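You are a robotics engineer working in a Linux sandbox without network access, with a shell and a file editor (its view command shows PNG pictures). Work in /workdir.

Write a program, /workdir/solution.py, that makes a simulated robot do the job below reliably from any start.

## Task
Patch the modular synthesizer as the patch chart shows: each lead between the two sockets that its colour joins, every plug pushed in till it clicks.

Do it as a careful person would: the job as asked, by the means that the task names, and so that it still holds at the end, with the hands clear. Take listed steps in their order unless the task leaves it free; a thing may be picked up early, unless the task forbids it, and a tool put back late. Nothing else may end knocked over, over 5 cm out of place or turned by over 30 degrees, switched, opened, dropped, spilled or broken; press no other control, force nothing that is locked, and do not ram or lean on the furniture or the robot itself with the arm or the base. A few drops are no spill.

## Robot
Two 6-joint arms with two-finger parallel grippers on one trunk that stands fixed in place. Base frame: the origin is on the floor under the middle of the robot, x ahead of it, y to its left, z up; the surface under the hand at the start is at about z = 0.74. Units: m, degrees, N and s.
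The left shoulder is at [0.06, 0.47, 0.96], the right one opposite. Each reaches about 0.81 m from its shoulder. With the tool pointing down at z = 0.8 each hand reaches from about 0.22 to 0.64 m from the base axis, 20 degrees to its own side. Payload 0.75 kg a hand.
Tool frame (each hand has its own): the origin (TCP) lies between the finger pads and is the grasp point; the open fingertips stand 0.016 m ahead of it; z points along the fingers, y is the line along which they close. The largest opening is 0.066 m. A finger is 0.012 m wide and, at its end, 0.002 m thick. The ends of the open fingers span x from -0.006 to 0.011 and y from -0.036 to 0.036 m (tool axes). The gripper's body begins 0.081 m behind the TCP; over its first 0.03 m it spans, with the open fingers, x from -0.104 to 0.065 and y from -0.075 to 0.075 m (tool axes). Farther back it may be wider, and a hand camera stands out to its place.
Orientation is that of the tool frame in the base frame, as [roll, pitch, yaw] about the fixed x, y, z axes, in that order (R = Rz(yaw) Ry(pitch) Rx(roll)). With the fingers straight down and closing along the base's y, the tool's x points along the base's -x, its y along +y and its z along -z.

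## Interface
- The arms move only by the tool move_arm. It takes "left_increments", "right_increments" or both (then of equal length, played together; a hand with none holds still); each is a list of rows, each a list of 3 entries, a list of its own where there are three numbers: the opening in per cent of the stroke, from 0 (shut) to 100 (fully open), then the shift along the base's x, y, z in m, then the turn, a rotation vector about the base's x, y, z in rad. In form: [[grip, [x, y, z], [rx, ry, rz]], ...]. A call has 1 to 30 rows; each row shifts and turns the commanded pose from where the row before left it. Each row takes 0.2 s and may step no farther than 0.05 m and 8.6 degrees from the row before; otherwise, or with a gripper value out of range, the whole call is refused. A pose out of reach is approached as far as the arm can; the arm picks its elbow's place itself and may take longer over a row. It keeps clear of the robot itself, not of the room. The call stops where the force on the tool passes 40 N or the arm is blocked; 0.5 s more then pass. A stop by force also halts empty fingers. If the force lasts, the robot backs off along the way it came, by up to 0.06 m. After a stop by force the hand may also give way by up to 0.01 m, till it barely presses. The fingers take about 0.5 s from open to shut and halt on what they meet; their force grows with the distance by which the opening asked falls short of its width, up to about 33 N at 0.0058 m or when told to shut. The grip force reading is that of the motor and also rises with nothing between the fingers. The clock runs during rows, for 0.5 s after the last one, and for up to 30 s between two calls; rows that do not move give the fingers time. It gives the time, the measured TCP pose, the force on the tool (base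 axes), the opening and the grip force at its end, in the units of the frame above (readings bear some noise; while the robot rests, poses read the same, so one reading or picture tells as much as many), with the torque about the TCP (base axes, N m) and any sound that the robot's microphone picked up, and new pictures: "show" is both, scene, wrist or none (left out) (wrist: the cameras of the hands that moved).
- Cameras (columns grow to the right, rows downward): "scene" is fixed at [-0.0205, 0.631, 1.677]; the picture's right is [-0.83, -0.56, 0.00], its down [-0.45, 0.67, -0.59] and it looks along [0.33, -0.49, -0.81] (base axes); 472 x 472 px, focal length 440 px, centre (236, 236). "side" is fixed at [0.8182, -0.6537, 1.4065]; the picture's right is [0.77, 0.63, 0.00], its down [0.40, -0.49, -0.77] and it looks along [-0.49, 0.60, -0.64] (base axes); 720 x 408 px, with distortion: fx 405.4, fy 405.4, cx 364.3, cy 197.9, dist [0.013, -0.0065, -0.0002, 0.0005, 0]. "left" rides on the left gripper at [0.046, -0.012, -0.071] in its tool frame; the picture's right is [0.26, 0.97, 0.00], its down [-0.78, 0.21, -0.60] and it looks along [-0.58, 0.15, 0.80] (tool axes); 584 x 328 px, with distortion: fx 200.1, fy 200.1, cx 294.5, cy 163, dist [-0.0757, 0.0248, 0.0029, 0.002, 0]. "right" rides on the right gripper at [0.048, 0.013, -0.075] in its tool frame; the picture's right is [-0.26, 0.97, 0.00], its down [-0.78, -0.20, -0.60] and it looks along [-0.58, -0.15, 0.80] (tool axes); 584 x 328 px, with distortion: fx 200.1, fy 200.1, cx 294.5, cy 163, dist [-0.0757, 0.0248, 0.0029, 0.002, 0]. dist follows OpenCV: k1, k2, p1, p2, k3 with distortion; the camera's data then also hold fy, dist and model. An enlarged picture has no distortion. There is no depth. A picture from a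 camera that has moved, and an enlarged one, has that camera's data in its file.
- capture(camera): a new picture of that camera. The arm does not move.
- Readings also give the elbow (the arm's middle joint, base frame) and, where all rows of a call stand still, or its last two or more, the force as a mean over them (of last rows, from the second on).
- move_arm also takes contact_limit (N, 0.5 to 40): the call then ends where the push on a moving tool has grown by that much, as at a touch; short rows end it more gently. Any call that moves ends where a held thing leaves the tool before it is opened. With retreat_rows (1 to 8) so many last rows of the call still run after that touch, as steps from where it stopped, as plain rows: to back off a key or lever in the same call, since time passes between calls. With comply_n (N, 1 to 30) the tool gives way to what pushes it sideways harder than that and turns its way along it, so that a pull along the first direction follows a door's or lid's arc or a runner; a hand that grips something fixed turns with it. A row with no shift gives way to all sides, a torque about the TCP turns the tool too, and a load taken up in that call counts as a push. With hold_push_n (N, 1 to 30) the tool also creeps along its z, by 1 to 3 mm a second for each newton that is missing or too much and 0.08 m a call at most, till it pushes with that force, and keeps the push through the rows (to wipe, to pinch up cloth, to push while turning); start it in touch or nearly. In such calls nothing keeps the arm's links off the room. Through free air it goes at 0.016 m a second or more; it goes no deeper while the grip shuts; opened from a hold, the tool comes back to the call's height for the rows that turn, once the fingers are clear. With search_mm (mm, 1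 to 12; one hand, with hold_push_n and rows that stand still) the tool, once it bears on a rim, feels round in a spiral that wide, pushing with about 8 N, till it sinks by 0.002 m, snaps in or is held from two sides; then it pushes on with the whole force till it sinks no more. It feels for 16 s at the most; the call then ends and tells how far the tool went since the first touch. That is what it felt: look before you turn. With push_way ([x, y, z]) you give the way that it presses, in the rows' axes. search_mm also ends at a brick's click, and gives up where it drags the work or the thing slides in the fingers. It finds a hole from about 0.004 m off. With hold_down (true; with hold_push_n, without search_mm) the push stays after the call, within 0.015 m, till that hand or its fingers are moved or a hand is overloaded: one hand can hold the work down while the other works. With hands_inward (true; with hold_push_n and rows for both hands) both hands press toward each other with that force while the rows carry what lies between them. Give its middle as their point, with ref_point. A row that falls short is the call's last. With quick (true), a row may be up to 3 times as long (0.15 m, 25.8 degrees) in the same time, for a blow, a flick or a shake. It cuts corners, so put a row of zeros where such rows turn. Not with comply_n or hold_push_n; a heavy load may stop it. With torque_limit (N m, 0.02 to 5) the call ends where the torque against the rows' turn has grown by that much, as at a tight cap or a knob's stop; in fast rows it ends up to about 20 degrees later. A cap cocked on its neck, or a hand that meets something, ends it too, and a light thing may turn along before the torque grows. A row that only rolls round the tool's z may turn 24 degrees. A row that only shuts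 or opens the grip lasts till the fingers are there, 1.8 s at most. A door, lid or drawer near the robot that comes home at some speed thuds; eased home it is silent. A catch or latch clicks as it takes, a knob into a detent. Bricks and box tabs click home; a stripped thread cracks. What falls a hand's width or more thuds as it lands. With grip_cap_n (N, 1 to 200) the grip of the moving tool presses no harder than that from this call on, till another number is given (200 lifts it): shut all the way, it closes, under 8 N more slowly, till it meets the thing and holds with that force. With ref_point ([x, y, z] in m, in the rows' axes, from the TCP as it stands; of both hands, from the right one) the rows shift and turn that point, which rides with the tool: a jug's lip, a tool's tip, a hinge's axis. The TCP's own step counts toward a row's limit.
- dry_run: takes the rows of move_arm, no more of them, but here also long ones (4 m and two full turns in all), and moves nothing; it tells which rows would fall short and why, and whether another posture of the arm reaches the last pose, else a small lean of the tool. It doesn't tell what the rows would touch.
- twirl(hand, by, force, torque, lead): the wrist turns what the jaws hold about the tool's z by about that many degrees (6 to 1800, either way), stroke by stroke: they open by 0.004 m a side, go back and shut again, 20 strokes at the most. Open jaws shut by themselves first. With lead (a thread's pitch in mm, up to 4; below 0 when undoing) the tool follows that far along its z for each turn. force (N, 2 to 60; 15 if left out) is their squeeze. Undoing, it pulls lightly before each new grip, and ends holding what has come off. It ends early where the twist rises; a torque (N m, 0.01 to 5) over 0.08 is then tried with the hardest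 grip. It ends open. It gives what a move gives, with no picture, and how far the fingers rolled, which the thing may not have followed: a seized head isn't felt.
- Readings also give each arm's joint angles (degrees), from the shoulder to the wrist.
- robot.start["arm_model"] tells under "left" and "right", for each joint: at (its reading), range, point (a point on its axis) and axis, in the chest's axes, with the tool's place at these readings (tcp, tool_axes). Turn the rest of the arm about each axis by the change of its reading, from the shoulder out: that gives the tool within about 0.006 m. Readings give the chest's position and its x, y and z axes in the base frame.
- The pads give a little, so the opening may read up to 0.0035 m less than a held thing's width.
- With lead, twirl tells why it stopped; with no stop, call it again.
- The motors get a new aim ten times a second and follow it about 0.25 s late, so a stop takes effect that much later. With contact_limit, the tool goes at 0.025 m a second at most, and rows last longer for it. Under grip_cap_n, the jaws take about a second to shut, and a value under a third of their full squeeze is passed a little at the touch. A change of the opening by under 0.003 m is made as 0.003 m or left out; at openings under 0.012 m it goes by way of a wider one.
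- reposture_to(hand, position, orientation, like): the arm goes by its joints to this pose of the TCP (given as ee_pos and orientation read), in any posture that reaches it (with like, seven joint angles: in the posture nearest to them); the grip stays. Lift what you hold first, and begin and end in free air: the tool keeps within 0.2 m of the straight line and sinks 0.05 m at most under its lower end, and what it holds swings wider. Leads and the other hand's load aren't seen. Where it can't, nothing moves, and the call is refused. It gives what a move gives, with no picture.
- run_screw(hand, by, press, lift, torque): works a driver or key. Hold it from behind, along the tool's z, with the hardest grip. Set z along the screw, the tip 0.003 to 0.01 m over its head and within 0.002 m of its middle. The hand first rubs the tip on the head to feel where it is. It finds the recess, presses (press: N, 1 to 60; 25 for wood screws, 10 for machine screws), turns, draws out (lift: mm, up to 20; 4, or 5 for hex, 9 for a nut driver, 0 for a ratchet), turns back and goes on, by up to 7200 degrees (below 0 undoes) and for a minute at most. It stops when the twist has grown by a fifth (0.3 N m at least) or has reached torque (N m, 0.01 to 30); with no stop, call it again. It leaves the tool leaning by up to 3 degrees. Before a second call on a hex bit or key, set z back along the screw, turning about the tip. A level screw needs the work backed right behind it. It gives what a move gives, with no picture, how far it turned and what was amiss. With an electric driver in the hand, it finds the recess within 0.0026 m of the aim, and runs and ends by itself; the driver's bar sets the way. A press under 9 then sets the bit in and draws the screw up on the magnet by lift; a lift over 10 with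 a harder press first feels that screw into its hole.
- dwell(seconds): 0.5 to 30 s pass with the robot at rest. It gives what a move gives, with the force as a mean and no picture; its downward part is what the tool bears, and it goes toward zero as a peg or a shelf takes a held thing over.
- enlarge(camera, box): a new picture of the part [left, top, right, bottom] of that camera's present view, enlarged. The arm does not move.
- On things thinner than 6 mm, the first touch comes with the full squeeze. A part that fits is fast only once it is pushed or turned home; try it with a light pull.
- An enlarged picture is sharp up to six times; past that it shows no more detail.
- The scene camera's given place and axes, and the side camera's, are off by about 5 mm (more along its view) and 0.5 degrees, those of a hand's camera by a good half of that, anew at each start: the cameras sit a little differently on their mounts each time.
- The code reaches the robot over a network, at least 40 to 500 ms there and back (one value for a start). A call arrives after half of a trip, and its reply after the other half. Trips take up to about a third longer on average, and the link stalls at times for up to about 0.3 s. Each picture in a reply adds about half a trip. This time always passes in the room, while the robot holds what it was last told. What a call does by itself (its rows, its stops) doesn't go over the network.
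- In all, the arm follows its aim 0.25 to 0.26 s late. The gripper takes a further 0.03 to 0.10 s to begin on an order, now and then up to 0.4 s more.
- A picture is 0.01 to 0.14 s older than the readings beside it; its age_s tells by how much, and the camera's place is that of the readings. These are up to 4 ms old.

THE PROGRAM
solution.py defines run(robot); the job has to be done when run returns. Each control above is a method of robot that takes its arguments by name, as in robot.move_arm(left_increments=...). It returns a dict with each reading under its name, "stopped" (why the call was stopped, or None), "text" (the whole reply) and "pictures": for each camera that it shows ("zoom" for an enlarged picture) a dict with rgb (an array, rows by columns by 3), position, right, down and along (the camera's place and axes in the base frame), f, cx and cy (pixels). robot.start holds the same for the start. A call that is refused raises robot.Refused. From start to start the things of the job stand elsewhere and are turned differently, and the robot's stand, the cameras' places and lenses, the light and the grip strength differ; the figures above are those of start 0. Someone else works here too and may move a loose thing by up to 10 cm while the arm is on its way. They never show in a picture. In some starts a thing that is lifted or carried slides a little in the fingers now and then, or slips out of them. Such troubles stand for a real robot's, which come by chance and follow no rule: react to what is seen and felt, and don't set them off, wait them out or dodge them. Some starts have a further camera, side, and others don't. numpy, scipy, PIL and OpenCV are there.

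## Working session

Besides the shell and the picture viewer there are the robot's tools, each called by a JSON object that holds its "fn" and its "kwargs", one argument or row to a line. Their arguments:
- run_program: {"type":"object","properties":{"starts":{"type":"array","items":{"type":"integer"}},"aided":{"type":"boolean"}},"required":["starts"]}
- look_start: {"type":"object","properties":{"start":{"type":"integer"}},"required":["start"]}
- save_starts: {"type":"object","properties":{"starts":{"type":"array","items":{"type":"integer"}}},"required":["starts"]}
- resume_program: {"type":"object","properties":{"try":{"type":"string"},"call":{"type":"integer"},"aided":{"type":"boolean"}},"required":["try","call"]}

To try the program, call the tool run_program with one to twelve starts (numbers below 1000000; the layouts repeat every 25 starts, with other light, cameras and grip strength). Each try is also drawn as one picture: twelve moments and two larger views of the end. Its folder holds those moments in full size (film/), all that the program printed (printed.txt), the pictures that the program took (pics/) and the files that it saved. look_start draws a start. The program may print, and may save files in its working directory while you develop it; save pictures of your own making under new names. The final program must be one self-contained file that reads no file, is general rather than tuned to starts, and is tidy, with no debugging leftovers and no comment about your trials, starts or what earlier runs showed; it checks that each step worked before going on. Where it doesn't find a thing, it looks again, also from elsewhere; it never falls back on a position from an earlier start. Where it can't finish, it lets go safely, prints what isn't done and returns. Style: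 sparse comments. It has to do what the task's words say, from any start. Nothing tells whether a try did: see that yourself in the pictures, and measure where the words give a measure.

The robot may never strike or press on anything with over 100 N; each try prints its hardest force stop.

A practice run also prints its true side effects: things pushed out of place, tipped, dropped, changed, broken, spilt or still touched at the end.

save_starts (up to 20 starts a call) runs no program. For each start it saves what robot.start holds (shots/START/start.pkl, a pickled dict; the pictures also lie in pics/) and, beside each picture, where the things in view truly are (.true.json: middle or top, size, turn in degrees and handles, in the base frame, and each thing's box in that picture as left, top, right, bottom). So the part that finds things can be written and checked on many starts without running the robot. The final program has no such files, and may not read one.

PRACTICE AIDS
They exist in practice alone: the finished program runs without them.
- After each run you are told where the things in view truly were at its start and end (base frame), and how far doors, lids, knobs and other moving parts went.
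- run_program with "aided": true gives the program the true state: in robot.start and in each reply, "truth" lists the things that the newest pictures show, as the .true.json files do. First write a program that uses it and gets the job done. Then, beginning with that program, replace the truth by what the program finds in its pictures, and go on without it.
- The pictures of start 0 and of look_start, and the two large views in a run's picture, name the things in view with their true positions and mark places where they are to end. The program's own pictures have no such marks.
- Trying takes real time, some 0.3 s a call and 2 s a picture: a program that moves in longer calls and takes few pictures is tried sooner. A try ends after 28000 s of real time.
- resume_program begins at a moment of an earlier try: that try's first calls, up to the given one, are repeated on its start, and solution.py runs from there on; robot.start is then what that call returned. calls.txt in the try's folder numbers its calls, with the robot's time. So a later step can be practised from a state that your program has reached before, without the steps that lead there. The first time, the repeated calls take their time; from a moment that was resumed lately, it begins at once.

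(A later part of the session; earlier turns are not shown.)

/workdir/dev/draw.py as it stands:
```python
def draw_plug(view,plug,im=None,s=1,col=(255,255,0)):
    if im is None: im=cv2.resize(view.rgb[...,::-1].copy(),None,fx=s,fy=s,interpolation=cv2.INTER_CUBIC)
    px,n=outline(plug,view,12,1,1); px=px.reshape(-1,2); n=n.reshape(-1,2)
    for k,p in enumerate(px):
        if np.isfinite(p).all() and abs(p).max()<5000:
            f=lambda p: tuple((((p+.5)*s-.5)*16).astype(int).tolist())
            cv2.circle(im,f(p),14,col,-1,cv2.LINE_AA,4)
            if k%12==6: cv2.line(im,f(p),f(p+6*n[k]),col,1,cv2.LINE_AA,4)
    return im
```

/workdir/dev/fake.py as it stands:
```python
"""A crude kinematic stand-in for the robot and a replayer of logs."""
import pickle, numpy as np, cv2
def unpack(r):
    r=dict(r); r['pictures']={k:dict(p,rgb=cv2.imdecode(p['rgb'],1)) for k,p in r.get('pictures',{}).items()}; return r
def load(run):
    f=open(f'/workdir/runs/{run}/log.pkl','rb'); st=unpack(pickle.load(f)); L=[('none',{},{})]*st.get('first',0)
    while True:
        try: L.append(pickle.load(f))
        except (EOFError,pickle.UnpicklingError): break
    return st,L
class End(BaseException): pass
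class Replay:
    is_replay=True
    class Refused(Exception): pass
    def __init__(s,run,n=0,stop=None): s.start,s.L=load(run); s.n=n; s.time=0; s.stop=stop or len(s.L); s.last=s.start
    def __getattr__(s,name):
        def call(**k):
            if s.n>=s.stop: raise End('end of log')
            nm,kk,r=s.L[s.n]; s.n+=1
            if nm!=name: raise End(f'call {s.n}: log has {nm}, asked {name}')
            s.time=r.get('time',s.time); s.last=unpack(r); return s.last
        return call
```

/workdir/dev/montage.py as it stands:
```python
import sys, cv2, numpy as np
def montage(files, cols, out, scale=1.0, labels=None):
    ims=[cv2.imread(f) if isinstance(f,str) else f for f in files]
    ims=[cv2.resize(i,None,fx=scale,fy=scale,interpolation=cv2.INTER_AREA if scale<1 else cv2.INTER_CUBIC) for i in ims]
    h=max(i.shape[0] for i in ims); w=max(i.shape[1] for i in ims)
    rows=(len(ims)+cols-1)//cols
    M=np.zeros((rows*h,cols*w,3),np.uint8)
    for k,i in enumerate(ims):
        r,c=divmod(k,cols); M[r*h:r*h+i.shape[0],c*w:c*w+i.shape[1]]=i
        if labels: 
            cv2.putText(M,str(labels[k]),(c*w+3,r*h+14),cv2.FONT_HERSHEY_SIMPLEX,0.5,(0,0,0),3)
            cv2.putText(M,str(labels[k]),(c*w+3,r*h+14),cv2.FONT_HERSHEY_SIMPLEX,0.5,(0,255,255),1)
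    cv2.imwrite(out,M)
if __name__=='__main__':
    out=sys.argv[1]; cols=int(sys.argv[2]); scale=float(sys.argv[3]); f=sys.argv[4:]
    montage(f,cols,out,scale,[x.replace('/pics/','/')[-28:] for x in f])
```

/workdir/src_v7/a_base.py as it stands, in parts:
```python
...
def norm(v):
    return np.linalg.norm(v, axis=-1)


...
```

```bash
cd /workdir; cat src/d_plug.py src/f_find.py
```

```text
# ---------------------------------------------------------------- plugs
# A plug's pose has its origin in the middle of the barrel and z toward the tip of the pin.

BARREL_RADIUS, BARREL_END, PIN_RADIUS, TIP, BOOT_END = 0.00725, 0.018, 0.003175, 0.048, -0.0285
PIN_LENGTH = TIP - BARREL_END
# A lead's length between its plugs, how far apart they may be held, and its thickness.
CORD, LEASH, CABLE_WIDTH = 0.45, 0.34, 0.0035
HANGING = CORD + TIP - BOOT_END
PLUG_BALLS = np.array([[0, 0, z, BARREL_RADIUS if z < BARREL_END else PIN_RADIUS]
                       for z in (-0.022, -0.011, 0, 0.011, 0.024, 0.034, 0.045)])
RUN_WEIGHTS = np.array([1, 1, 0.5, 0.4, 0.7, 0.7, 0.5, 0.5, 0.6])
WOOD = 0.42 + 0.67j
# Each colour's chroma, where it begins on the way there from the table's, and its least brightness unless fingers shade it.
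COLOURS = {'red': (2.05 + 0.4j, 0.55, 35), 'orange': (1.55 + 1.4j, 0.5, 80), 'yellow': (0.55 + 1.95j, 0.45, 85),
           'green': (-1 + 1.1j, 0.42, 25), 'blue': (-0.75 - 0.95j, 0.68, 25)}


def boot(plug):
    return place(plug) + BOOT_END * axis(plug)


def ends(plug):
    return apply(plug, np.outer([BOOT_END, TIP], Z))


def hidden(view, points, plug, margin=0.0012):
    """Which points lie behind the plug, as the camera sees them."""
    along = np.arange(-0.027, TIP - 0.002, 0.002)
    rod = apply(plug, np.outer(along, Z)) - place(view.pose)
    gaps = norm(np.cross(unit(points - place(view.pose))[..., None, :], rod))
    return (gaps < np.where(along < BARREL_END - 0.001, BARREL_RADIUS, PIN_RADIUS) + margin).any(-1)


def colour_cast(rgb):
    rgb = blur(rgb, 1)
    off = chroma(rgb[rgb.max(2) > 130]) - WOOD
    off = off[abs(off) < 0.4]
    return complex(np.median(off.real), np.median(off.imag)) if len(off) > 2000 else 0


def colour_map(view, colour, shaded=False):
    middle, begin, least = COLOURS[colour]
    rgb = blur(view.rgb, 0.7)
    way = (chroma(rgb) - view.cast - WOOD) / (middle - WOOD)
    aside = abs(way.imag) * abs(middle - WOOD) / (0.42 + 2.5 / (rgb.min(2) + 4))
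    return (np.clip(0.5 + (way.real - begin) / 0.22, 0, 1) * np.clip(2.5 - 2 * aside, 0, 1)
            * np.clip(2 * rgb.max(2) / (12 if shaded else least) - 1.5, 0, 1)).astype(np.float32)


def coloured(view):
    return np.max([colour_map(view, colour) for colour in COLOURS], 0)


def outline(plugs, view, count, girth=1.0, pin_girth=None):
    """Pixels along the barrel's outline in four runs, then, with pin_girth, five runs for pin and boot; and their normals."""
    middle, along = place(plugs)[..., None, :], axis(plugs)[..., None, :]
    sight = place(view.pose) - middle
    height = dot(sight, along)
    toward = sight - height[..., None] * along
    distance, toward, share = norm(toward), unit(toward), (np.arange(count) + 0.5) / count
    side = np.cross(along, toward)

    def run(z, radius, angle):
        z, radius, angle = (part[..., None] for part in np.broadcast_arrays(z, radius, angle, share)[:3])
        return middle + z * along + radius * (np.cos(angle) * toward + np.sin(angle) * side)

    def graze(radius):
        return np.arccos(np.minimum(radius / distance, 1))

    def flanks(back, front, thin, thick):
        return [run(back + t * (front - back), thin + t * (thick - thin), sign * graze(thick))
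                for t, sign in ((share, 1), (1 - share, -1))]

    def rim(z, radius, seen, t):
        return run(z, radius, np.where(seen, graze(radius) + t * 2 * (np.pi - graze(radius)), graze(radius) * (1 - 2 * t)))

    radius = 0.0071 * girth
    runs = flanks(-0.017, 0.0175, radius, radius) + [rim(BARREL_END, radius, height > BARREL_END, share),
                                                     rim(-0.0181, 0.93 * radius, height < -BARREL_END, 1 - share)]
    if pin_girth:
        radius, ball = 0.0031 * pin_girth, middle + (TIP - PIN_RADIUS) * along
        ahead = unit(np.cross(side, unit(place(view.pose) - ball)))
        turn = (share[:, None] - 0.5) * 2.4
        runs += flanks(0.026, 0.044, radius, radius) + flanks(-0.027, -0.021, 0.003, 0.0039)
        runs += [ball - 0.003 * (np.cos(turn) * ahead + np.sin(turn) * side)]
    pixels = view.project(np.stack(runs, -3))
    return pixels, unit(np.gradient(pixels, axis=-2))[..., ::-1] * [-1, 1]


def near(base, pivot=0.0):
    """Poses near base, from three shifts and two turns about a point on the plug's axis."""
    return lambda x: base @ pose(x[..., :3] + pivot * Z) @ rx(x[..., 3]) @ ry(x[..., 4]) @ pose(-pivot * Z)


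def slipped(base, pivot):
    """Poses of a plug between the fingers; values of 3 stand for a large slip, values of 1 for the usual play."""
    return lambda x: near(base, pivot)(np.sinh(x[..., :5]) * [0.0009, 0.00018, 0.0016, 0.005, 0.09])


class PlugPicture:
    """Judges how well poses of a plug of one colour agree with a picture."""

    def __init__(self, view, colour, about, shaded):
        self.view, self.shaded = view, shaded
        self.radius = view.f[0] * BARREL_RADIUS / max((inv(view.pose) @ np.r_[about, 1])[2], 0.03)
        self.colour = colour_map(view, colour, shaded)
        self.soft = blur(self.colour, max(0.2 * self.radius, 0.5))
        self.light = blur(view.rgb.max(2), max(0.08 * self.radius, 0.5))
        self.smooth = 16 * np.sqrt(blur(view.rgb, 0.8) + 6)

    def agreement(self, plugs):
        pixels, normals = outline(plugs, self.view, 6)
        reach = max(0.3 * self.radius, 1.2) * normals
        contrast = (sample(self.soft, pixels - reach) - sample(self.soft, pixels + reach)).mean(-1) @ [0.3, 0.3, 0.2, 0.2]
        spots = self.view.project(apply(plugs, np.outer([-0.011, 0, 0.011, -0.032, -0.036, 0.032, 0.036, -0.025, 0.025], Z)))
        colour, light = sample(self.colour, spots), np.log(sample(self.light, spots) + 20)
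        tail = colour[..., 3:5].mean(-1) - colour[..., 5:7].mean(-1) + np.clip(light[..., 8] - light[..., 7], -1, 1)
        return contrast + 0.2 * colour[..., :3].mean(-1) + 0.1 * tail

    def crispness(self, plugs):
        """The share of the outline that lies on edges, of whatever colour."""
        pixels, normals = outline(plugs, self.view, 5, 1, 1)
        step = max(0.14 * self.radius, 1.2)
        samples = [sample(self.smooth, pixels + k * step * normals) for k in (-2.5, -1, 1, 2.5)]
        inner, edge, outer = norm(np.diff(samples, axis=0))
        return (over(edge - np.maximum(inner, outer) / 2) / (edge + 12)).mean(-1) @ RUN_WEIGHTS / RUN_WEIGHTS.sum()

    def score(self, plugs):
        if not self.shaded:
            return self.agreement(plugs)
        # Seen end on, any bright patch would fit.
        end_on = over(abs(dot(unit(place(plugs) - place(self.view.pose)), axis(plugs))) - 0.9)
        return self.agreement(plugs) + 2 * (self.crispness(plugs) - 0.25) - 5 * end_on

    def contour(self, plug, girths=(0, 0)):
        return map(np.nan_to_num, outline(plug, self.view, 12, 1 + girths[0], 1 + girths[1]))

    def edges(self, plug, girths, width):
        """The edges nearest to the outline, with their normals and weights."""
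        pixels, normals = self.contour(plug, girths)
        across = np.linspace(-1, 1, 41) * max(width * self.radius, 2.5)
        line = pixels[..., None, :] + across[:, None] * normals[..., None, :]
        slope = norm(np.gradient(sample(self.smooth, line), across, axis=2))
        peak = (slope * np.exp(-1.5 * (across / across[-1]) ** 2)).argmax(2)[..., None]
        top = np.take_along_axis(slope, peak, 2)
        share = over(slope - 0.5 * top) * (abs(across - across[peak]) < 2.5) + 1e-9
        colour = sample(self.colour, line)
        weight = np.clip(top[..., 0] / 5 - 0.4, 0, 1) * ((line > 2) & (line < self.view.size - 3)).all((2, 3))
        weight[:4] *= np.clip(2 * (colour[:4, :, :8].mean(2) - colour[:4, :, -4:].mean(2)), 0.4 * self.shaded, 1)
        weight[4:] *= 1 - colour[4:].max(2)
        return pixels + normals * (share @ across / share.sum(2))[..., None], normals, weight * RUN_WEIGHTS[:, None]


def fit_plug(view, colour, model, spread, shaded=False):
    """The best of the model's poses for five values within about spread, and a score that is 1 or more if sure."""
    picture, spread = PlugPicture(view, colour, place(model(np.zeros(5))), shaded), np.array(spread, float)
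    values = minimise(lambda x: 0.1 * ((x / spread) ** 2).sum(-1) - picture.score(model(x)), np.zeros(5), spread, rounds=16)[0]
    # The barrel is faceted, so its width as seen is an unknown as well.
    values, doubt = np.r_[values, 0, 0], np.r_[spread / 2, 0.03, 0.03]
    for width in (0.5, 0.35, 0.2, 0.15)[shaded:]:
        found, normals, weight = picture.edges(model(values), values[5:], width)

        def misfit(x):
            gaps = dot(next(picture.contour(model(x), x[5:])) - found, normals) / (0.3 + 0.06 * width * picture.radius)
            return np.r_[x / doubt, (0.5 * weight * np.sign(gaps) * np.sqrt(np.log1p(gaps ** 2))).ravel()]

        values = least_squares(misfit, values, x_scale=np.minimum(doubt, 0.05), max_nfev=12).x
    return model(values), float(picture.score(model(values)))


def cable_on(view, ring, plug):
    """The way across a cable that lies on a ring, and its distance from the ring's middle; None if there is none."""
    step = 0.0005
    steps = vec(*np.mgrid[-0.016:0.016:step, -0.016:0.016:step], 0).reshape(-1, 3)
    steps = steps[(norm(steps) < 0.016) & ~hidden(view, place(ring) + steps, plug, 0.0018)]
    pixels, band = view.project(place(ring) + steps), abs(norm(steps) - 0.0062) < 0.0016
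    for colour in COLOURS:
        cable = sample(colour_map(view, colour), pixels) > 0.5
        if (cable & band).sum() > 15:
            across, along = np.c_[np.linalg.eigh(np.cov(steps[cable, :2].T))[1].T, np.zeros(2)]
            counts = np.bincount((steps[cable] @ along / 0.002 + 8).astype(int))
            slant = abs(unit(np.cross(along, place(ring) - place(view.pose))) @ across)
            width, offset = np.median(counts[counts > 2]) * step ** 2 / 0.002 * slant, steps[cable].mean(0) @ across
            note('cable', colour, width * 1000, offset * 1000) #dev
            # One that arches high over the ring is nearer to the camera and looks thicker.
            if width < 1.12 * CABLE_WIDTH and abs(offset) < 0.008:
                return (across, offset) if offset > 0 else (-across, -offset)
    return None


def barrels(view, colour, height):
    """Rays to the patches of a colour that are too thick to be cable, the thickest first."""
    thick = ndimage.distance_transform_edt(cv2.morphologyEx(
        (colour_map(view, colour) > 0.35).astype(np.uint8), cv2.MORPH_CLOSE, np.ones((3, 3))))
    thick = blur(thick, 1.5)
    peaks = np.argwhere((thick == ndimage.maximum_filter(thick, 7)) & (thick > 1.2))
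    if not len(peaks):
        return []
    rays = view.rays(peaks[:, ::-1])
    reach = (height - place(view.pose)[2]) / np.minimum(rays[:, 2], -0.05)
    ratio = thick[tuple(peaks.T)] * reach * (rays @ axis(view.pose)) / view.f[0] / BARREL_RADIUS
    return [rays[i] for i in np.argsort(-ratio) if 0.5 < ratio[i] < 2.5]


# ---------------------------------------------------------------- finding loose plugs

class Finder(Rig):
    def __init__(self, robot):
        super().__init__(robot)
        self.hints = {colour: [] for colour in COLOURS}

    def case_distance(self, points):
        return box_distance((points - place(self.panel)) @ self.panel[:3, :3] * [1, 1, 0] - 0.03 * Z, CASE_LOW, CASE_HIGH)

    def support(self, view, ray):
        """Where a ray meets a barrel that lies on the synthesizer or on the table; None if it meets neither."""
        eye = place(view.pose)
        top, low = (eye + ray * (height + BARREL_RADIUS - eye[2]) / ray[2] for height in (place(self.panel)[2], self.table))
        point = top if self.case_distance(top) < 0 else low
        clear = self.chart_distance(np.linspace(eye, point, 80)).min() > 0.002
        return point if clear and 0.12 < point[0] < 0.85 and abs(point[1]) < 0.8 else None

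    def locate(self, view, colour, guess):
        """A loose plug near a guessed place, with its score: lying flat if that fits, else in any pose."""
        ray = unit(guess - place(view.pose))
        point, flat = self.support(view, ray), (None, -1)
        if point is not None:
            flat = fit_plug(view, colour, near(facing(point, X)), [0.002, 0.015, 0.015, 6.3, 0.2])
        if flat[1] > 0.8:
            return flat
        sight = facing(guess - 0.01 * ray, ray)
        plug, score = fit_plug(view, colour, lambda x: pose(apply(sight, x[..., None, :3])[..., 0, :]) @ rz(x[..., 3])
                               @ ry(np.pi / 2 + x[..., 4]), [0.015, 0.015, 0.05, 6.3, 1.6])
        return (plug, score - 0.1) if score - 0.1 > flat[1] and self.room(ends(plug)).min() > -0.006 else flat

    def raised(self, view, plug):
        """A loose plug's pose allowing for its lying on another, which its size in a close picture tells."""
        ray = unit(place(plug) - place(view.pose))
        higher, _ = fit_plug(view, self.colour, lambda x: pose(x[..., :1] * ray / ray[2]) @ near(plug)(x[..., :5] * [0, 1, 1, 1, 1]),
                             [0.012, 0.003, 0.006, 0.1, 0.2])
        note('raised', (ends(higher) - ends(plug))[:, 2] * 1000) #dev
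        return higher if (ends(higher) - ends(plug))[:, 2].mean() > 0.007 else plug

    def spot(self, arm, view):
        """The loose plugs of the lead in work that a picture shows, and places that deserve another look."""
        known = [self.seat(key) for key in self.seated if self.seated[key] == self.colour]
        known += [each.tool @ each.hold for each in self.arms if each.hold is not None]
        found, doubts = [], []
        for ray in barrels(view, self.colour, self.table + BARREL_RADIUS)[:6]:
            point = self.support(view, ray)
            if point is None or len(found + known) > 1 or any(hidden(view, point, plug, 0.004) for plug in known + found):
                continue
            plug, score = self.locate(view, self.colour, point)
            note('   spot', self.colour, place(plug) * 1000, axis(plug), score) #dev
            if 0.45 < score < 0.85:
                plug, score = self.locate(self.zoom(arm, place(plug), 0.055), self.colour, place(plug))
                note('   spot zoomed', place(plug) * 1000, axis(plug), score) #dev
            if any(hidden(view, place(plug), each) for each in known + found):
                continue
            if score > 0.7 and view.shows(place(plug) + np.outer([-0.025, 0.025], axis(plug))).all():
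                found.append(plug)
            elif score > 0.45 or not view.shows(point, 25):
                doubts.append(point)
        return found, doubts

    def remember(self, view):
        """Notes where the leads that come later seem to lie."""
        for colour in [each for each in COLOURS if not self.hints[each] and each not in (self.colour, *self.seated.values())]:
            for ray in barrels(view, colour, self.table + BARREL_RADIUS)[:3]:
                point = self.support(view, ray)
                if point is not None and self.case_distance(point) > 0 and self.locate(view, colour, point)[1] > 0.7:
                    self.hints[colour] = [point]
                    break

    def covered(self, arm, view, points):
        """Which places the hand's camera sees well: near enough, clear of the fingers and with nothing in the way."""
        sight = points - place(view.pose)
        local = sight @ arm.tool[:3, :3]
        free = self.room(points - np.array([0.02, 0.04, 0.07, 0.12])[:, None, None, None] * unit(sight)).min(0) > 0
        return (free & (norm(sight) < 0.45) & (local[..., 0] > -0.4 * local[..., 2])
                & view.shows(points, 0.03 * view.f[0] / norm(sight)[..., None]))

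    def find(self, arms, views):
        """Loose plugs of the lead in work and the picture of them; looks at the likeliest place not yet seen."""
        points = vec(*np.mgrid[0.22:0.8:0.02, -0.72:0.73:0.02], self.table + BARREL_RADIUS)
        points[self.case_distance(points) < 0, 2] += PANEL_HEIGHT
        aside = points[..., 1] - place(self.panel)[1]
        hints, tether = self.hints[self.colour], self.other_end()
        if hints or tether is not None:
            odds = sum(np.exp(-norm((points - hint)[..., :2]) / 0.07) for hint in hints) + np.full(aside.shape, 0.002)
        else:
            odds = np.exp(-((points[..., 0] - 0.55) / 0.15) ** 2 - ((abs(aside) - 0.32) / 0.2) ** 2) + 0.01
        odds *= (self.chart_distance(points) > 0.005) * (1 if tether is None else norm(points - tether) < CORD + 0.08)
        odds *= np.max([arm.sign * aside > -0.15 for arm in arms], 0)
        doubts, visited = [], []
        for turn in range(views):
            point = doubts.pop(0) if doubts else points.reshape(-1, 3)[blur(odds, 2.5).argmax()]
            visited.append(point)
            arm = max(arms, key=lambda arm: arm.sign * (point - place(self.panel))[1])
            if len(arms) > 1:
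                self.park(self.other(arm))
            arm.grip = STROKE
            odds *= np.where(norm((points - point)[..., :2]) < 0.05, 0.3, 1)
            try:
                view = self.look(arm, point, 0.27 if hints else 0.34, tilt=(8, 20, 0)[turn % 3] * DEG, aim=-15 * DEG)
            except Unreachable:
                continue
            odds *= np.where(self.covered(arm, view, points), 0.02, 1)
            self.remember(view)
            found, doubts = self.spot(arm, view)
            doubts = [each for each in doubts if norm(visited - each).min() > 0.06]
            note('find', self.colour, point, [place(each) * 1000 for each in found], len(doubts)) #dev
            if found:
                others = [hint for hint in hints if len(found) < 2 and norm(hint - place(found[0])) > 0.1]
                self.hints[self.colour] = others[-1:] + [place(plug) for plug in found]
                return found, view
        raise Failed('no loose %s plug was found' % self.colour)
```

```bash
cd /workdir/dev; cat r3.py; echo ------; cat r4.py; echo ------; cat r5.py; echo -----; cat lib.py; cat x14.py; cat build.py; cat edit.py
```

```text
from lib import *
data=pickle.load(open('reg.pkl','rb'))
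FACE_HALF=np.array([0.1,0.165]); FS=0.001
def lettering(view, plane, half,P):
    image, grid = view.rectify(plane, half, FS)
    white = np.log(blur(image.min(2), P[0]) + 30)
    detail = (white - blur(white, P[1])) * (blur(view.shows(apply(plane, grid)), P[1]) > 0.97)
    return detail / (np.sqrt(blur(detail ** 2, 6)) + P[2])
for P in eval(sys.argv[1]):
    R=[];B=[];Z0=[]
    for r,panel,cal,test,st,_ in data:
        face=np.mean([lettering(View(*p),pl,FACE_HALF,P) for p,pl in cal],0)
        if P[3]: face/=np.sqrt(blur(face**2,15))+P[3]
        for i,p in test:
            image=lettering(View(*p),panel,FACE_HALF+0.13,P); centre=(image.shape[1]/2,image.shape[0]/2)
            S=np.array([cv2.matchTemplate(cv2.warpAffine(image,cv2.getRotationMatrix2D(centre,-a,1),image.shape[::-1]),face,cv2.TM_CCORR) for a in range(-8,9)])
            good=S[7:10,126:135,126:135].max(); f=S.max(0); f[120:141,120:141]=0
            R.append(good/f.max()); B.append(good/(face**2).sum())
    print(P,len(R),np.sort(R)[:6],np.median(R),np.sort(B)[:3],np.median(B))
------
from lib import *
import time
data=pickle.load(open('reg.pkl','rb')); out=[]
for r,panel,cal,test,st,patch in data:
    if r==126: continue
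    face=np.mean([lettering(View(*p),pl) for p,pl in cal],0); face/=np.sqrt(blur(face**2,15))+0.1
    col={k:c for c in patch for k in patch[c]}
    for i,key,p in st:
        v=View(*p); t=time.time(); pn,u=match_face(v,panel,face,0.008,0); t=time.time()-t; res=[]
        for P,spread in ((panel,[0.002,0.002,0.03,0.05,0.05]),(pn,[0.0005,0.0005,0.03,0.02,0.02])):
            seat=P@pose(SOCKETS[key]+BARREL_END*Z)@ry(np.pi)
            plug,score=fit_plug(v,col[key],near(seat@pose(-0.008*Z)),spread,True); res+=[place(plug-seat)[2]*1000,score]
        d=apply(pn,SOCKETS[key][None])[0]-apply(panel,SOCKETS[key][None])[0]
        out.append([r,i,*key,*res,*d[:2]*1000])
out=np.array(out); pickle.dump(out,open('st.pkl','wb')); print(t)
odd=(out[:,0]==140)&(out[:,2]==3)&(out[:,3]==0); print(out[odd]); o=out[~odd]
for a in (4,6):
    k=o[:,a+1]>1.1; print(k.sum(),len(o),o[k,a].mean(),o[k,a].std(),np.sort(o[k,a])[[0,1,2,-6,-5,-4,-3,-2,-1]])
------
from lib import *
data=pickle.load(open('reg.pkl','rb')); o=pickle.load(open('st.pkl','rb')); ims=[];lab=[]
sel=[(140,314),(140,557)]+[(int(a[0]),int(a[1])) for a in o if a[6]<-3 and a[7]>1.1][:4]
for r,panel,cal,test,st,patch in data:
    if r not in [s[0] for s in sel]: continue
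    face=np.mean([lettering(View(*p),pl) for p,pl in cal],0); face/=np.sqrt(blur(face**2,15))+0.1
    col={k:c for c in patch for k in patch[c]}
    for i,key,p in st:
        if (r,i) not in sel: continue
        v=View(*p); pn,u=match_face(v,panel,face,0.008,0); seat=pn@pose(SOCKETS[key]+BARREL_END*Z)@ry(np.pi)
        plug,score=fit_plug(v,col[key],near(seat@pose(-0.008*Z)),[0.0005,0.0005,0.03,0.02,0.02],True)
        c=v.project(place(seat)[None])[0]; k=420/(v.f[0]*0.08/norm(place(seat)-place(v.pose))); M=np.array([[k,0,210-k*c[0]],[0,k,210-k*c[1]]])
        im=cv2.warpAffine(v.rgb[...,::-1].copy(),M,(420,420),flags=cv2.INTER_CUBIC)
        for q in np.nan_to_num(outline(plug,v,8,1,1)[0]).reshape(-1,2): cv2.circle(im,tuple((M@np.r_[q,1]).round().astype(int).tolist()),1,(255,0,255),-1)
        ims.append(im); lab.append(f'{r} {i} {place(plug-seat)[2]*1000:.1f}')
montage(ims,3,'/workdir/view/m1.png',1.0,lab)
-----
"""from lib import *: all of src plus the harness, for offline work"""
import glob,sys,os,pickle
sys.path.insert(0,'/workdir/dev')
exec(''.join(open(f).read() for f in sorted(glob.glob('/workdir/src/[a-z]_*.py'))).replace('def run(robot):','def real_run(robot):'))
exec(open('/workdir/dev/harness.py').read())
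exec(open('/workdir/dev/draw.py').read())
from fake import load,unpack,Replay,End
from montage import montage
def note(*a):
    if os.environ.get('ECHO'): print(*[('%.2f' % x) if isinstance(x, float) else str(x) for x in a])
def state(run,n=None):
    ns=sorted(int(f.split('_')[-1][:-4]) for f in glob.glob(f'/workdir/runs/{run}/state_*.pkl'))
    n=ns[0] if n is None else max([m for m in ns if m<=n] or ns[:1])
    return restore(f'/workdir/runs/{run}/state_{n}.pkl',None)
def views(run,J=None,first=0):
    """(call number, arm side, View, zoomed) of all wrist pictures"""
    st,L=load(run); J=J or state(run); cast={}
    for i,(n,k,r) in enumerate(L,1):
        if 'left_ee_pos' in r:
            for a in J.arms: a.read(r)
        for c in('left','right'):
            if c in r.get('pictures',{}) and c not in cast: cast[c]=colour_cast(unpack(r)['pictures'][c]['rgb'])
        if i<first: continue
        for c,p in unpack(r)['pictures'].items():
            side=k['camera'] if c=='zoom' else c
            if side in('left','right'):
                a=getattr(J,side); yield i,side,View(p,a.tool@a.mount,getattr(a,'cast',0) or cast.get(side,0)),c=='zoom'
def true_plug(t):
    d=np.array([np.sin(t['yaw']*DEG),-np.cos(t['yaw']*DEG),0]); 
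    return d
def experiment(robot):
    real_run(robot); print('time',robot.time); note('DONE')
    p=robot.capture(camera='side' if 'side' in _CAMS else 'scene')
import sys,glob
parts=sorted(glob.glob('/workdir/src/[a-z]_*.py'))
s=''.join(open(f).read() for f in parts)
if len(sys.argv)>1:
    s=s.replace('def run(robot):','def real_run(robot):')+open('/workdir/dev/harness.py').read()+'\n'+open(sys.argv[1]).read()
else:
    s='\n'.join(l for l in s.split('\n') if not l.rstrip().endswith('#dev'))
open('/workdir/solution.py','w').write(s); compile(s,'solution.py','exec'); print(len(s.split('\n')),'lines')
def sub(path,old,new,count=1):
    p='/workdir/src/'+path.split('/')[-1]; s=open(p).read()
    assert s.count(old)>=1,('missing',old[:60]); assert count==0 or s.count(old)==count,('ambiguous',old[:60],s.count(old))
    open(p,'w').write(s.replace(old,new))
def cut(path,first,nxt,new):
    p='/workdir/src/'+path.split('/')[-1]; s=open(p).read(); assert s.count(first)==1,('first',first,s.count(first))
    a=s.index(first); b=s.index(nxt,a+1) if nxt else len(s); open(p,'w').write(s[:a]+new+s[b:])
```

```bash
cd /workdir; ls runs | sed 's/_start.*//' | uniq -c | tail -12; ls -d runs/02[2-7]*; cat dev/x16.py; for r in runs/024* runs/027*; do echo == $r; grep -h "PULL\|TROUBLE" $r/printed.txt | cut -c1-170 | head -60; done
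```

```text
      2 017
     12 018
      4 019
     12 020
     12 021
      4 022
     10 023
      1 024
      1 025
      1 026
     10 027
     12 028
runs/022_start31
runs/022_start32
runs/022_start6
runs/022_start7
runs/023_start106
runs/023_start107
runs/023_start31
runs/023_start32
runs/023_start56
runs/023_start57
runs/023_start6
runs/023_start7
runs/023_start81
runs/023_start82
runs/024_start57
runs/025_start105
runs/026_start112
runs/027_start106
runs/027_start107
runs/027_start31
runs/027_start32
runs/027_start56
runs/027_start57
runs/027_start6
runs/027_start7
runs/027_start81
runs/027_start82
def experiment(robot):
    start=int(os.getcwd().split('start')[-1]); lay=start%25; var=start//25
    J=Job(robot); J.calibrate(); J.patch=J.read_chart()
    J.colour={4:'orange',6:'blue',7:'red'}[lay]; J.slant=[0,0.1,0.2][var%3]; note('SLANT',J.slant)
    def spy(self):
        out={}
        for cam in ('scene','side'):
            if cam in _CAMS and len(out)<3:
                for t in robot.capture(camera=cam)['truth']:
                    p=np.round(np.array(t.get('centre',[0,0,0]))*1000).astype(int).tolist()
                    if 'amplifier' in t['name'] or t['name']=='modular synthesizer' or J.colour+' synthesizer plug' in t['name'] and p[2]<900: out[t['name'][:9]]=p
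        return list(out.values())
    Job.spy=spy
    for k in range(2):
        try:
            J.tugged=False; J.fetch(J.arms,J.patch[J.colour],14); note('END',J.spy(),place(J.panel)*1000); snap(J,place(J.panel),0.5); break
        except Failed as e:
            note('TROUBLE',e); snap(J,place(J.panel),0.4)
            if 'missed' not in str(e): break
            J.recover(False)
== runs/024_start57
== runs/027_start106
== runs/027_start107
== runs/027_start31
== runs/027_start32
== runs/027_start56
== runs/027_start57
== runs/027_start6
== runs/027_start7
== runs/027_start81
== runs/027_start82
```

```bash
cd /workdir; cat dev/g.sh; ls runs/027_start31 | head -20; cat dev/harness.py; cd dev; for r in 024_start57 027_start31 027_start32; do echo == $r; W=200 ./g.sh $r 0 9999 "PULL|TROUBLE|SLANT|END" | head -45; done
```

```text
#!/bin/bash
# g.sh RUN from to pattern : only the notes that match
awk -v a=${2:-0} -v b=${3:-99999} '{n=substr($1,2)+0; if (n>=a && n<=b) print}' /workdir/runs/$1/notes.txt | grep -E "$4" | sed 's/  */ /g; s/\[ /[/g' | cut -c1-${W:-170}
calls.txt
film
film.png
log.pkl
notes.txt
pics
printed.txt
snap_055_side.jpg
solution.py


# ======== development harness ========
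import pickle, time, traceback, os
np.set_printoptions(precision=2, suppress=True, linewidth=220)


def _pack(reply):
    out = dict(reply)
    out['pictures'] = {k: dict(p, rgb=cv2.imencode('.png', np.ascontiguousarray(p['rgb']))[1]) for k, p in reply.get('pictures', {}).items()}
    return out


class Recorder:
    def __init__(self, robot):
        self.inner, self.start, self.Refused, self.n, self.time = robot, robot.start, robot.Refused, globals().get('FIRST', 0), 0
        self.file = open('log.pkl', 'wb'); pickle.dump(dict(_pack(robot.start), first=self.n), self.file)
        self.last = robot.start

    def __getattr__(self, name):
        def call(**k):
            r = getattr(self.inner, name)(**k); self.n += 1
            pickle.dump((name, k, _pack(r)), self.file); self.file.flush()
            self.time = r.get('time', self.time); self.last = r
            x = [l for l in r['text'].split('\n') if not l.startswith(('left_', 'right_', 'chest', 'time', 'left joints', 'right joints', 'truth'))]
            if x and name == 'move_arm': note('#', r['stopped'], [l[:400] for l in x])
            return r
        return call


_REC = [None]
def note(*a):
    r = _REC[0]
    line = ' '.join([('[%d %.0fs]' % (r.n, r.time)) if r else ''] + [('%.2f' % x) if isinstance(x, float) else str(x) for x in a])
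    with open('notes.txt', 'a') as f: f.write(line + '\n')
    if os.environ.get('ECHO'): print(line)


def checkpoint(job):
    if not hasattr(job.robot, 'file'): return
    r = job.robot; job.robot = None
    pickle.dump({k: v for k, v in job.__dict__.items()} if False else _plain(job), open('state_%d.pkl' % r.n, 'wb')); job.robot = r
    note('checkpoint')


def _plain(x, memo=None):
    memo = {} if memo is None else memo
    if id(x) in memo: return memo[id(x)]
    if type(x).__module__ == Rig.__module__:
        out = memo[id(x)] = {'__class__': type(x).__name__}
        out.update({k: _plain(v, memo) for k, v in x.__dict__.items() if k != 'rgb'}); return out
    if isinstance(x, list): return [_plain(v, memo) for v in x]
    if isinstance(x, dict): return {k: _plain(v, memo) for k, v in x.items()}
    return x


def _rich(x, memo):
    if id(x) in memo: return memo[id(x)]
    if isinstance(x, dict) and '__class__' in x:
        out = memo[id(x)] = object.__new__(globals()[x['__class__']])
        out.__dict__.update({k: _rich(v, memo) for k, v in x.items() if k != '__class__'}); return out
    if isinstance(x, list): return [_rich(v, memo) for v in x]
    if isinstance(x, dict): return {k: _rich(v, memo) for k, v in x.items()}
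    return x


def restore(path, robot):
    job = _rich(pickle.load(open(path, 'rb')), {}); job.robot = robot
    return job


def snap(job, point, half=0.2):
    if not hasattr(job.robot, 'file'): return
    """Outside pictures for the developer."""
    for cam in (['side'] if 'side' in _CAMS else ['scene']):
        v = View(_CAMS[cam], camera_pose(_CAMS[cam])); u = v.project(np.array([point]))[0]; r = v.f[0] * half / norm(point - place(v.pose))
        box = np.r_[np.clip(u - r, 0, v.size - 10), np.clip(u + r, 10, v.size)].astype(int).tolist()
        p = job.robot.enlarge(camera=cam, box=box)['pictures']['zoom']
        cv2.imwrite('snap_%03d_%s.jpg' % (job.robot.n, cam), p['rgb'][..., ::-1])


_CAMS = {}
def run(robot):
    _REC[0] = rec = robot if type(robot).__name__ in ('Replay', 'Sim') else Recorder(robot)
    _CAMS.update(robot.start['pictures'] if 'CAMS' not in globals() else CAMS)
    try:
        experiment(rec)
    except Exception:
        note(traceback.format_exc()); print(traceback.format_exc().split('\n')[-2])
== 024_start57
[36 115s] TROUBLE the right arm fell short: stopped in row 21 (right hand): the force on the tool passed its limit at 40 N (the readings are from after the stop); the commanded pose is now the measure
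== 027_start31
[25 96s] SLANT 0.10
[36 120s] PULL 8 [389. -93.1 961.52] [3.43 9.87 -12.56] 6.40 None [[601, -100, 748], [558, -18, 807]]
[39 125s] PULL 8 [387.84 -93.98 980.54] [3.74 10.17 -13.37] 6.40 None [[595, -91, 748], [558, -18, 807]]
[42 129s] PULL 8 [387.21 -94.64 994.67] [3.79 10.62 -14.28] 6.40 None [[583, -86, 747], [558, -18, 807]]
[45 133s] PULL 8 [386.49 -95.06 1000.45] [3.4 9.31 -15.65] 6.40 None [[577, -87, 747], [558, -18, 807]]
[48 137s] PULL 10 [385.86 -95.61 1011.69] [2.91 7.39 -15.84] 6.40 None [[567, -89, 747], [558, -18, 807]]
[51 142s] PULL 9 [385.3 -92.8 1026.28] [4.04 10.82 -21.25] 6.40 None [[551, -92, 747], [558, -18, 807]]
[54 146s] PULL 8 [385.12 -91.44 1027.65] [7.05 19.96 -28.34] 6.40 stopped in row 12 (right hand): the arm was blocked; the commanded pose is now the measured one [[547, -93, 747], [558, -18, 807]]
[54 146s] TROUBLE the lead is caught under the synthesizer
== 027_start32
[27 94s] SLANT 0.10
[41 120s] PULL 8 [515.57 -265.34 959.28] [13.65 1.86 -14.24] 6.60 None [[705, -237, 748], [525, -192, 807]]
[44 123s] PULL 8 [515.8 -265.59 974.01] [12.68 1.68 -14.65] 6.60 None [[701, -228, 748], [525, -192, 807]]
[47 126s] PULL 8 [514.86 -265.69 979.62] [14.61 1.87 -16.46] 6.60 None [[698, -222, 748], [525, -192, 807]]
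[50 129s] PULL 10 [514.93 -266.3 980.41] [15.88 2.06 -19.41] 6.60 None [[698, -222, 748], [525, -192, 807]]
[53 132s] PULL 12 [515.62 -266.56 983.21] [20.94 2.42 -22.02] 6.60 None [[696, -218, 748], [525, -192, 807]]
[56 135s] PULL 14 [515.7 -266.67 984.61] [25.69 2.63 -26.2 ] 6.60 None [[696, -218, 748], [525, -192, 807]]
[59 138s] PULL 16 [515.72 -266.61 981.93] [27.28 2.87 -28.76] 6.60 stopped in row 9 (right hand): the force on the tool passed its limit at 40 N (the readings are from after the stop); the commanded p
[59 138s] TROUBLE the lead is caught under the synthesizer
```

```bash
cd /workdir/dev; cat > k1.py <<'E'
from lib import *
for run,lo in (('022_start31',0),('024_start57',0),('027_start31',0),('027_start32',0),('023_start31',0),('023_start32',0)):
    st,L=load(run); print('==',run,len(L),st.get('first'))
    for i,(n,k,r) in enumerate(L,1+st.get('first',0)):
        if 'right_force' in r and (norm(np.array(r['right_force']))>17 or r.get('stopped')):
            print(i,n,{a:(np.round(b,2) if a=='push_way' else b) for a,b in k.items() if 'incr' not in a and a not in('show','hand','position','like','orientation','hold_down')},np.round(np.array(r['right_ee_pos'])*1000),np.array(r['right_force']),np.round(r['right_joint angles']).astype(int),r['right_opening'],(r['stopped'] or '')[30:70])
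E
OMP_NUM_THREADS=1 python3 k1.py | cut -c1-230 | head -90
```

```text
== 022_start31 82 0
43 move_arm {} [ 418.  -72. 1032.] [ -0.8  -0.1 -17.7] [ 68  45   0  51 -69 102  86] 0.007 
44 move_arm {} [ 418.  -72. 1037.] [  1.4   5.6 -16.6] [ 68  45   0  50 -69 103  85] 0.007 
45 move_arm {} [ 417.  -71. 1043.] [ -2.3  -2.9 -18.5] [ 68  45   0  49 -69 103  84] 0.007 
46 move_arm {} [ 416.  -71. 1046.] [ -1.    0.5 -20. ] [ 68  45   0  48 -69 104  83] 0.007 
47 move_arm {} [ 416.  -71. 1050.] [ -2.5  -3.5 -21.1] [ 68  45   0  48 -69 104  83] 0.007 
48 move_arm {} [ 417.  -70. 1054.] [ -7.2 -13.1 -20.3] [ 68  45   0  46 -69 104  82] 0.007 
49 move_arm {} [ 417.  -71. 1057.] [ -5.1  -9.8 -22. ] [ 68  45   0  46 -69 104  81] 0.007 
52 move_arm {} [ 421.  -71. 1054.] [  3.5  10.3 -15.8] [ 68  45   0  48 -71 103  84] 0.007 
55 move_arm {} [ 421.  -71. 1055.] [  6.4  19.1 -17.5] [ 68  45   0  48 -71 103  84] 0.007 
58 move_arm {} [ 420.  -72. 1057.] [  1.2   5.3 -25.1] [ 68  45   0  48 -72 103  85] 0.007 
61 move_arm {} [ 422.  -72. 1064.] [  3.9  13.7 -23.6] [ 68  45   0  48 -73 104  84] 0.007 
63 move_arm {} [ 421.  -72. 1068.] [  3.2   9.8 -26.2] [ 68  45   0  47 -73 104  83] 0.007 
65 move_arm {} [ 422.  -73. 1072.] [  2.5   8.4 -24.2] [ 68  45   0  46 -73 104  82] 0.007 
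67 move_arm {} [ 423.  -75. 1077.] [  0.8   3.6 -24.8] [ 68  45   0  45 -74 104  82] 0.007 
69 move_arm {} [ 424.  -75. 1087.] [ -1.2  -1.3 -24.6] [ 68  45   0  43 -74 105  80] 0.007 
71 move_arm {} [ 423.  -75. 1095.] [ -1.2  -2.3 -24.9] [ 68  45   0  42 -74 105  78] 0.007 
73 move_arm {} [ 423.  -76. 1106.] [ -1.   -4.3 -24.2] [ 68  45   0  40 -75 106  77] 0.007 
75 move_arm {} [ 422.  -78. 1128.] [ -2.9  -5.3 -21. ] [ 68  44   0  36 -76 106  74] 0.007 
== 024_start57 58 33
69 move_arm {} [ 524. -222.  999.] [-3.4 -4.8 -2.8] [ 48  60   0  50 -95 116 101] 0.0064 : the force on the tool passed its limit
73 move_arm {} [ 415. -279. 1046.] [ 12.3   9.7 -20. ] [ 54  30   0  96 -84 116 146] 0.0064 
76 move_arm {'hold_push_n': 20, 'push_way': array([-0.31, -0.15,  0.94])} [ 405. -282. 1075.] [ 10.6   8.8 -21.3] [ 55  26   0  98 -85 117 142] 0.0064 
79 move_arm {'hold_push_n': 25, 'push_way': array([-0.31, -0.15,  0.94])} [ 379. -288. 1151.] [  3.    3.5 -22.8] [ 58  16   0  98 -90 120 130] 0.0064 
== 027_start31 55 0
37 move_arm {'hold_push_n': 8, 'push_way': array([-0.07, -0.07,  1.  ])} [388. -91. 978.] [  5.1  11.  -14.8] [ 72  46   0  74 -83 104 116] 0.0064 
40 move_arm {'hold_push_n': 8, 'push_way': array([-0.07, -0.07,  1.  ])} [387. -92. 992.] [  3.6  11.2 -13.9] [ 72  44   0  74 -83 104 114] 0.0064 
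49 move_arm {'hold_push_n': 9, 'push_way': array([-0.07, -0.07,  1.  ])} [ 386.  -90. 1024.] [  6.   16.9 -24.9] [ 72  42   0  73 -85 105 106] 0.0064 
52 move_arm {'hold_push_n': 8, 'push_way': array([-0.07, -0.07,  1.  ])} [ 385.  -88. 1025.] [-0.3 -2.1 -4. ] [ 72  42   0  72 -84 105 104] 0.0064 : the arm was blocked; the commanded pos
== 027_start32 60 0
39 move_arm {'hold_push_n': 8, 'push_way': array([-0.09, -0.04,  1.  ])} [ 511. -258.  954.] [ 14.    1.7 -15.6] [   3   52    0   71   85  109 -116] 0.0066 
42 move_arm {'hold_push_n': 8, 'push_way': array([-0.09, -0.04,  1.  ])} [ 512. -259.  968.] [ 11.9   1.8 -14.8] [   3   51    0   71   85  109 -114] 0.0066 
45 move_arm {'hold_push_n': 8, 'push_way': array([-0.09, -0.04,  1.  ])} [ 511. -259.  974.] [ 15.3   2.4 -17.7] [   3   50    0   71   85  109 -114] 0.0066 
48 move_arm {'hold_push_n': 10, 'push_way': array([-0.09, -0.04,  1.  ])} [ 511. -259.  975.] [ 14.    2.2 -20.8] [   3   50    0   71   85  109 -112] 0.0066 
51 move_arm {'hold_push_n': 12, 'push_way': array([-0.09, -0.04,  1.  ])} [ 512. -260.  977.] [ 22.5   2.1 -24.1] [   3   50    0   71   86  109 -111] 0.0066 
54 move_arm {'hold_push_n': 14, 'push_way': array([-0.09, -0.04,  1.  ])} [ 512. -260.  979.] [ 28.    2.1 -27.9] [   3   49    0   71   86  109 -110] 0.0066 
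57 move_arm {'hold_push_n': 16, 'push_way': array([-0.09, -0.04,  1.  ])} [ 512. -260.  976.] [-2.5  0.4 -3.8] [   3   50    0   71   85  109 -110] 0.0066  the force on the tool passed its limit 
== 023_start31 33 0
== 023_start32 35 0
```

```bash
cd /workdir/dev; sed -i "s/for run,lo in .*/for run in sys.argv[1:]:/" k1.py; OMP_NUM_THREADS=1 python3 k1.py 022_start6 022_start7 022_start32 | cut -c1-170 | head -70; for r in 022_start6 022_start7 022_start32 023_start31 023_start32; do echo == $r; W=220 ./g.sh $r 0 9999 "TROUBLE|END|Error" | head -4; done; grep -n "def unhook" -A45 ../runs/022_start31/solution.py | head -70
```

```text
== 022_start6 47 0
44 move_arm {} [ 451.  -82. 1094.] [ -7.6 -13.6 -19.3] [ 65  38   0  51 -70  95  78] 0.0049 
45 move_arm {} [ 452.  -83. 1107.] [ -8.2  -9.3 -15.2] [ 65  38   0  48 -70  95  75] 0.0049 
46 move_arm {} [ 454.  -84. 1130.] [3.6 6.4 2.6] [ 65  38   0  46 -73  96  74] 0.0  the held thing left the tool; the comma
== 022_start7 48 0
37 move_arm {} [ 524. -241. 1015.] [  1.9   1.6 -17.6] [ 48  26   0  88 -76  76 101] 0.0051 
44 move_arm {} [ 524. -241. 1131.] [  0.5   0.7 -19.3] [ 48  21   0  74 -72  83  81] 0.005 
45 move_arm {} [ 524. -241. 1137.] [ -0.3  -0.6 -21. ] [ 48  21   0  72 -72  83  80] 0.0053 
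47 move_arm {} [ 526. -249. 1174.] [-1.3 -0.4 -0.3] [ 47  20   0  69 -74  84  77] 0.0  the held thing left the tool; the comma
== 022_start32 36 0
== 022_start6
[46 145s] TROUBLE the right arm fell short: stopped in row 4 (right hand): the held thing left the tool; the commanded pose is now the measured one
== 022_start7
[47 134s] TROUBLE the right arm fell short: stopped in row 8 (right hand): the held thing left the tool; the commanded pose is now the measured one
== 022_start32
== 023_start31
== 023_start32
```

```bash
cd /workdir/dev; sed -n '/^def experiment/,$p' ../runs/022_start31/solution.py | head -70; for r in 022_start31 022_start7; do echo == $r; W=200 ./g.sh $r 0 9999 "PULL|pull|gripped|in hand" | head -50; done
```

```text
def experiment(robot):
    start=int(os.getcwd().split('start')[-1]); lay=start%25; var=start//25
    J=Job(robot); J.calibrate(); J.patch=J.read_chart()
    J.colour={6:'blue',7:'red'}[lay]
    plugs,view=J.find(J.arms,14)
    arm=J.right
    plugs.sort(key=lambda p:place(p)@axis(J.panel,1))
    plug=plugs[0]
    J.park(J.other(arm))
    if var%2:
        globals()['REAR_GRIP']=-0.0255; globals()['fits']=lambda o,h: 0.0025<o<0.008
    J.pick(arm,plug,not var%2)
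    checkpoint(J)
    exit=apply(J.panel,[[-0.07 if lay==6 else 0.04,-0.19,0]])[0]
    def truth():
        r=robot.capture(camera='scene')
        return [(t['name'][8:12],np.round(np.array(t['centre'])*1000).astype(int).tolist()) for t in r['truth'] if 'amplifier' in t['name'] or J.colour+' synthesizer plug' in t['name'] or t['name']=='modular synthesizer']
    try:
        J.travel(arm,J.plan_carry(arm,exit+0.12*Z,-75*DEG),0.06)
        base=arm.tool
        for force in (8,14,20,24,28,31,34,37,40):
            for _ in range(14):
                z=place(arm.tool)[2]; adv=0.025 if force==8 else 0.004
                tug(J,arm,pose((z+adv-place(base)[2])*Z)@base,Z,force)
                if place(arm.tool)[2]-z<0.0025: break
                if force>8: note('  on',force,place(arm.tool)*1000,arm.wrench[:3],truth())
            note('TUG',force,place(arm.tool)*1000,arm.wrench[:3],arm.opening*1000,truth())
            snap(J,exit+0.05*Z,0.25)
    except Failed as e:
        note('TROUBLE',e); snap(J,exit,0.25)
== 022_start31
[32 110s] gripped right 7.00 [-19.48 -3.11 18.23]
[34 112s] in hand right [-24.91 0.47 19.51] -77.90 along -30.39 score 0.94 7.00
== 022_start7
[31 97s] gripped right 4.80 [30.9 -3.32 -4.16]
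[33 99s] in hand right [32.11 -0.05 -5.92] -58.30 along 31.48 score 1.97 4.80
```

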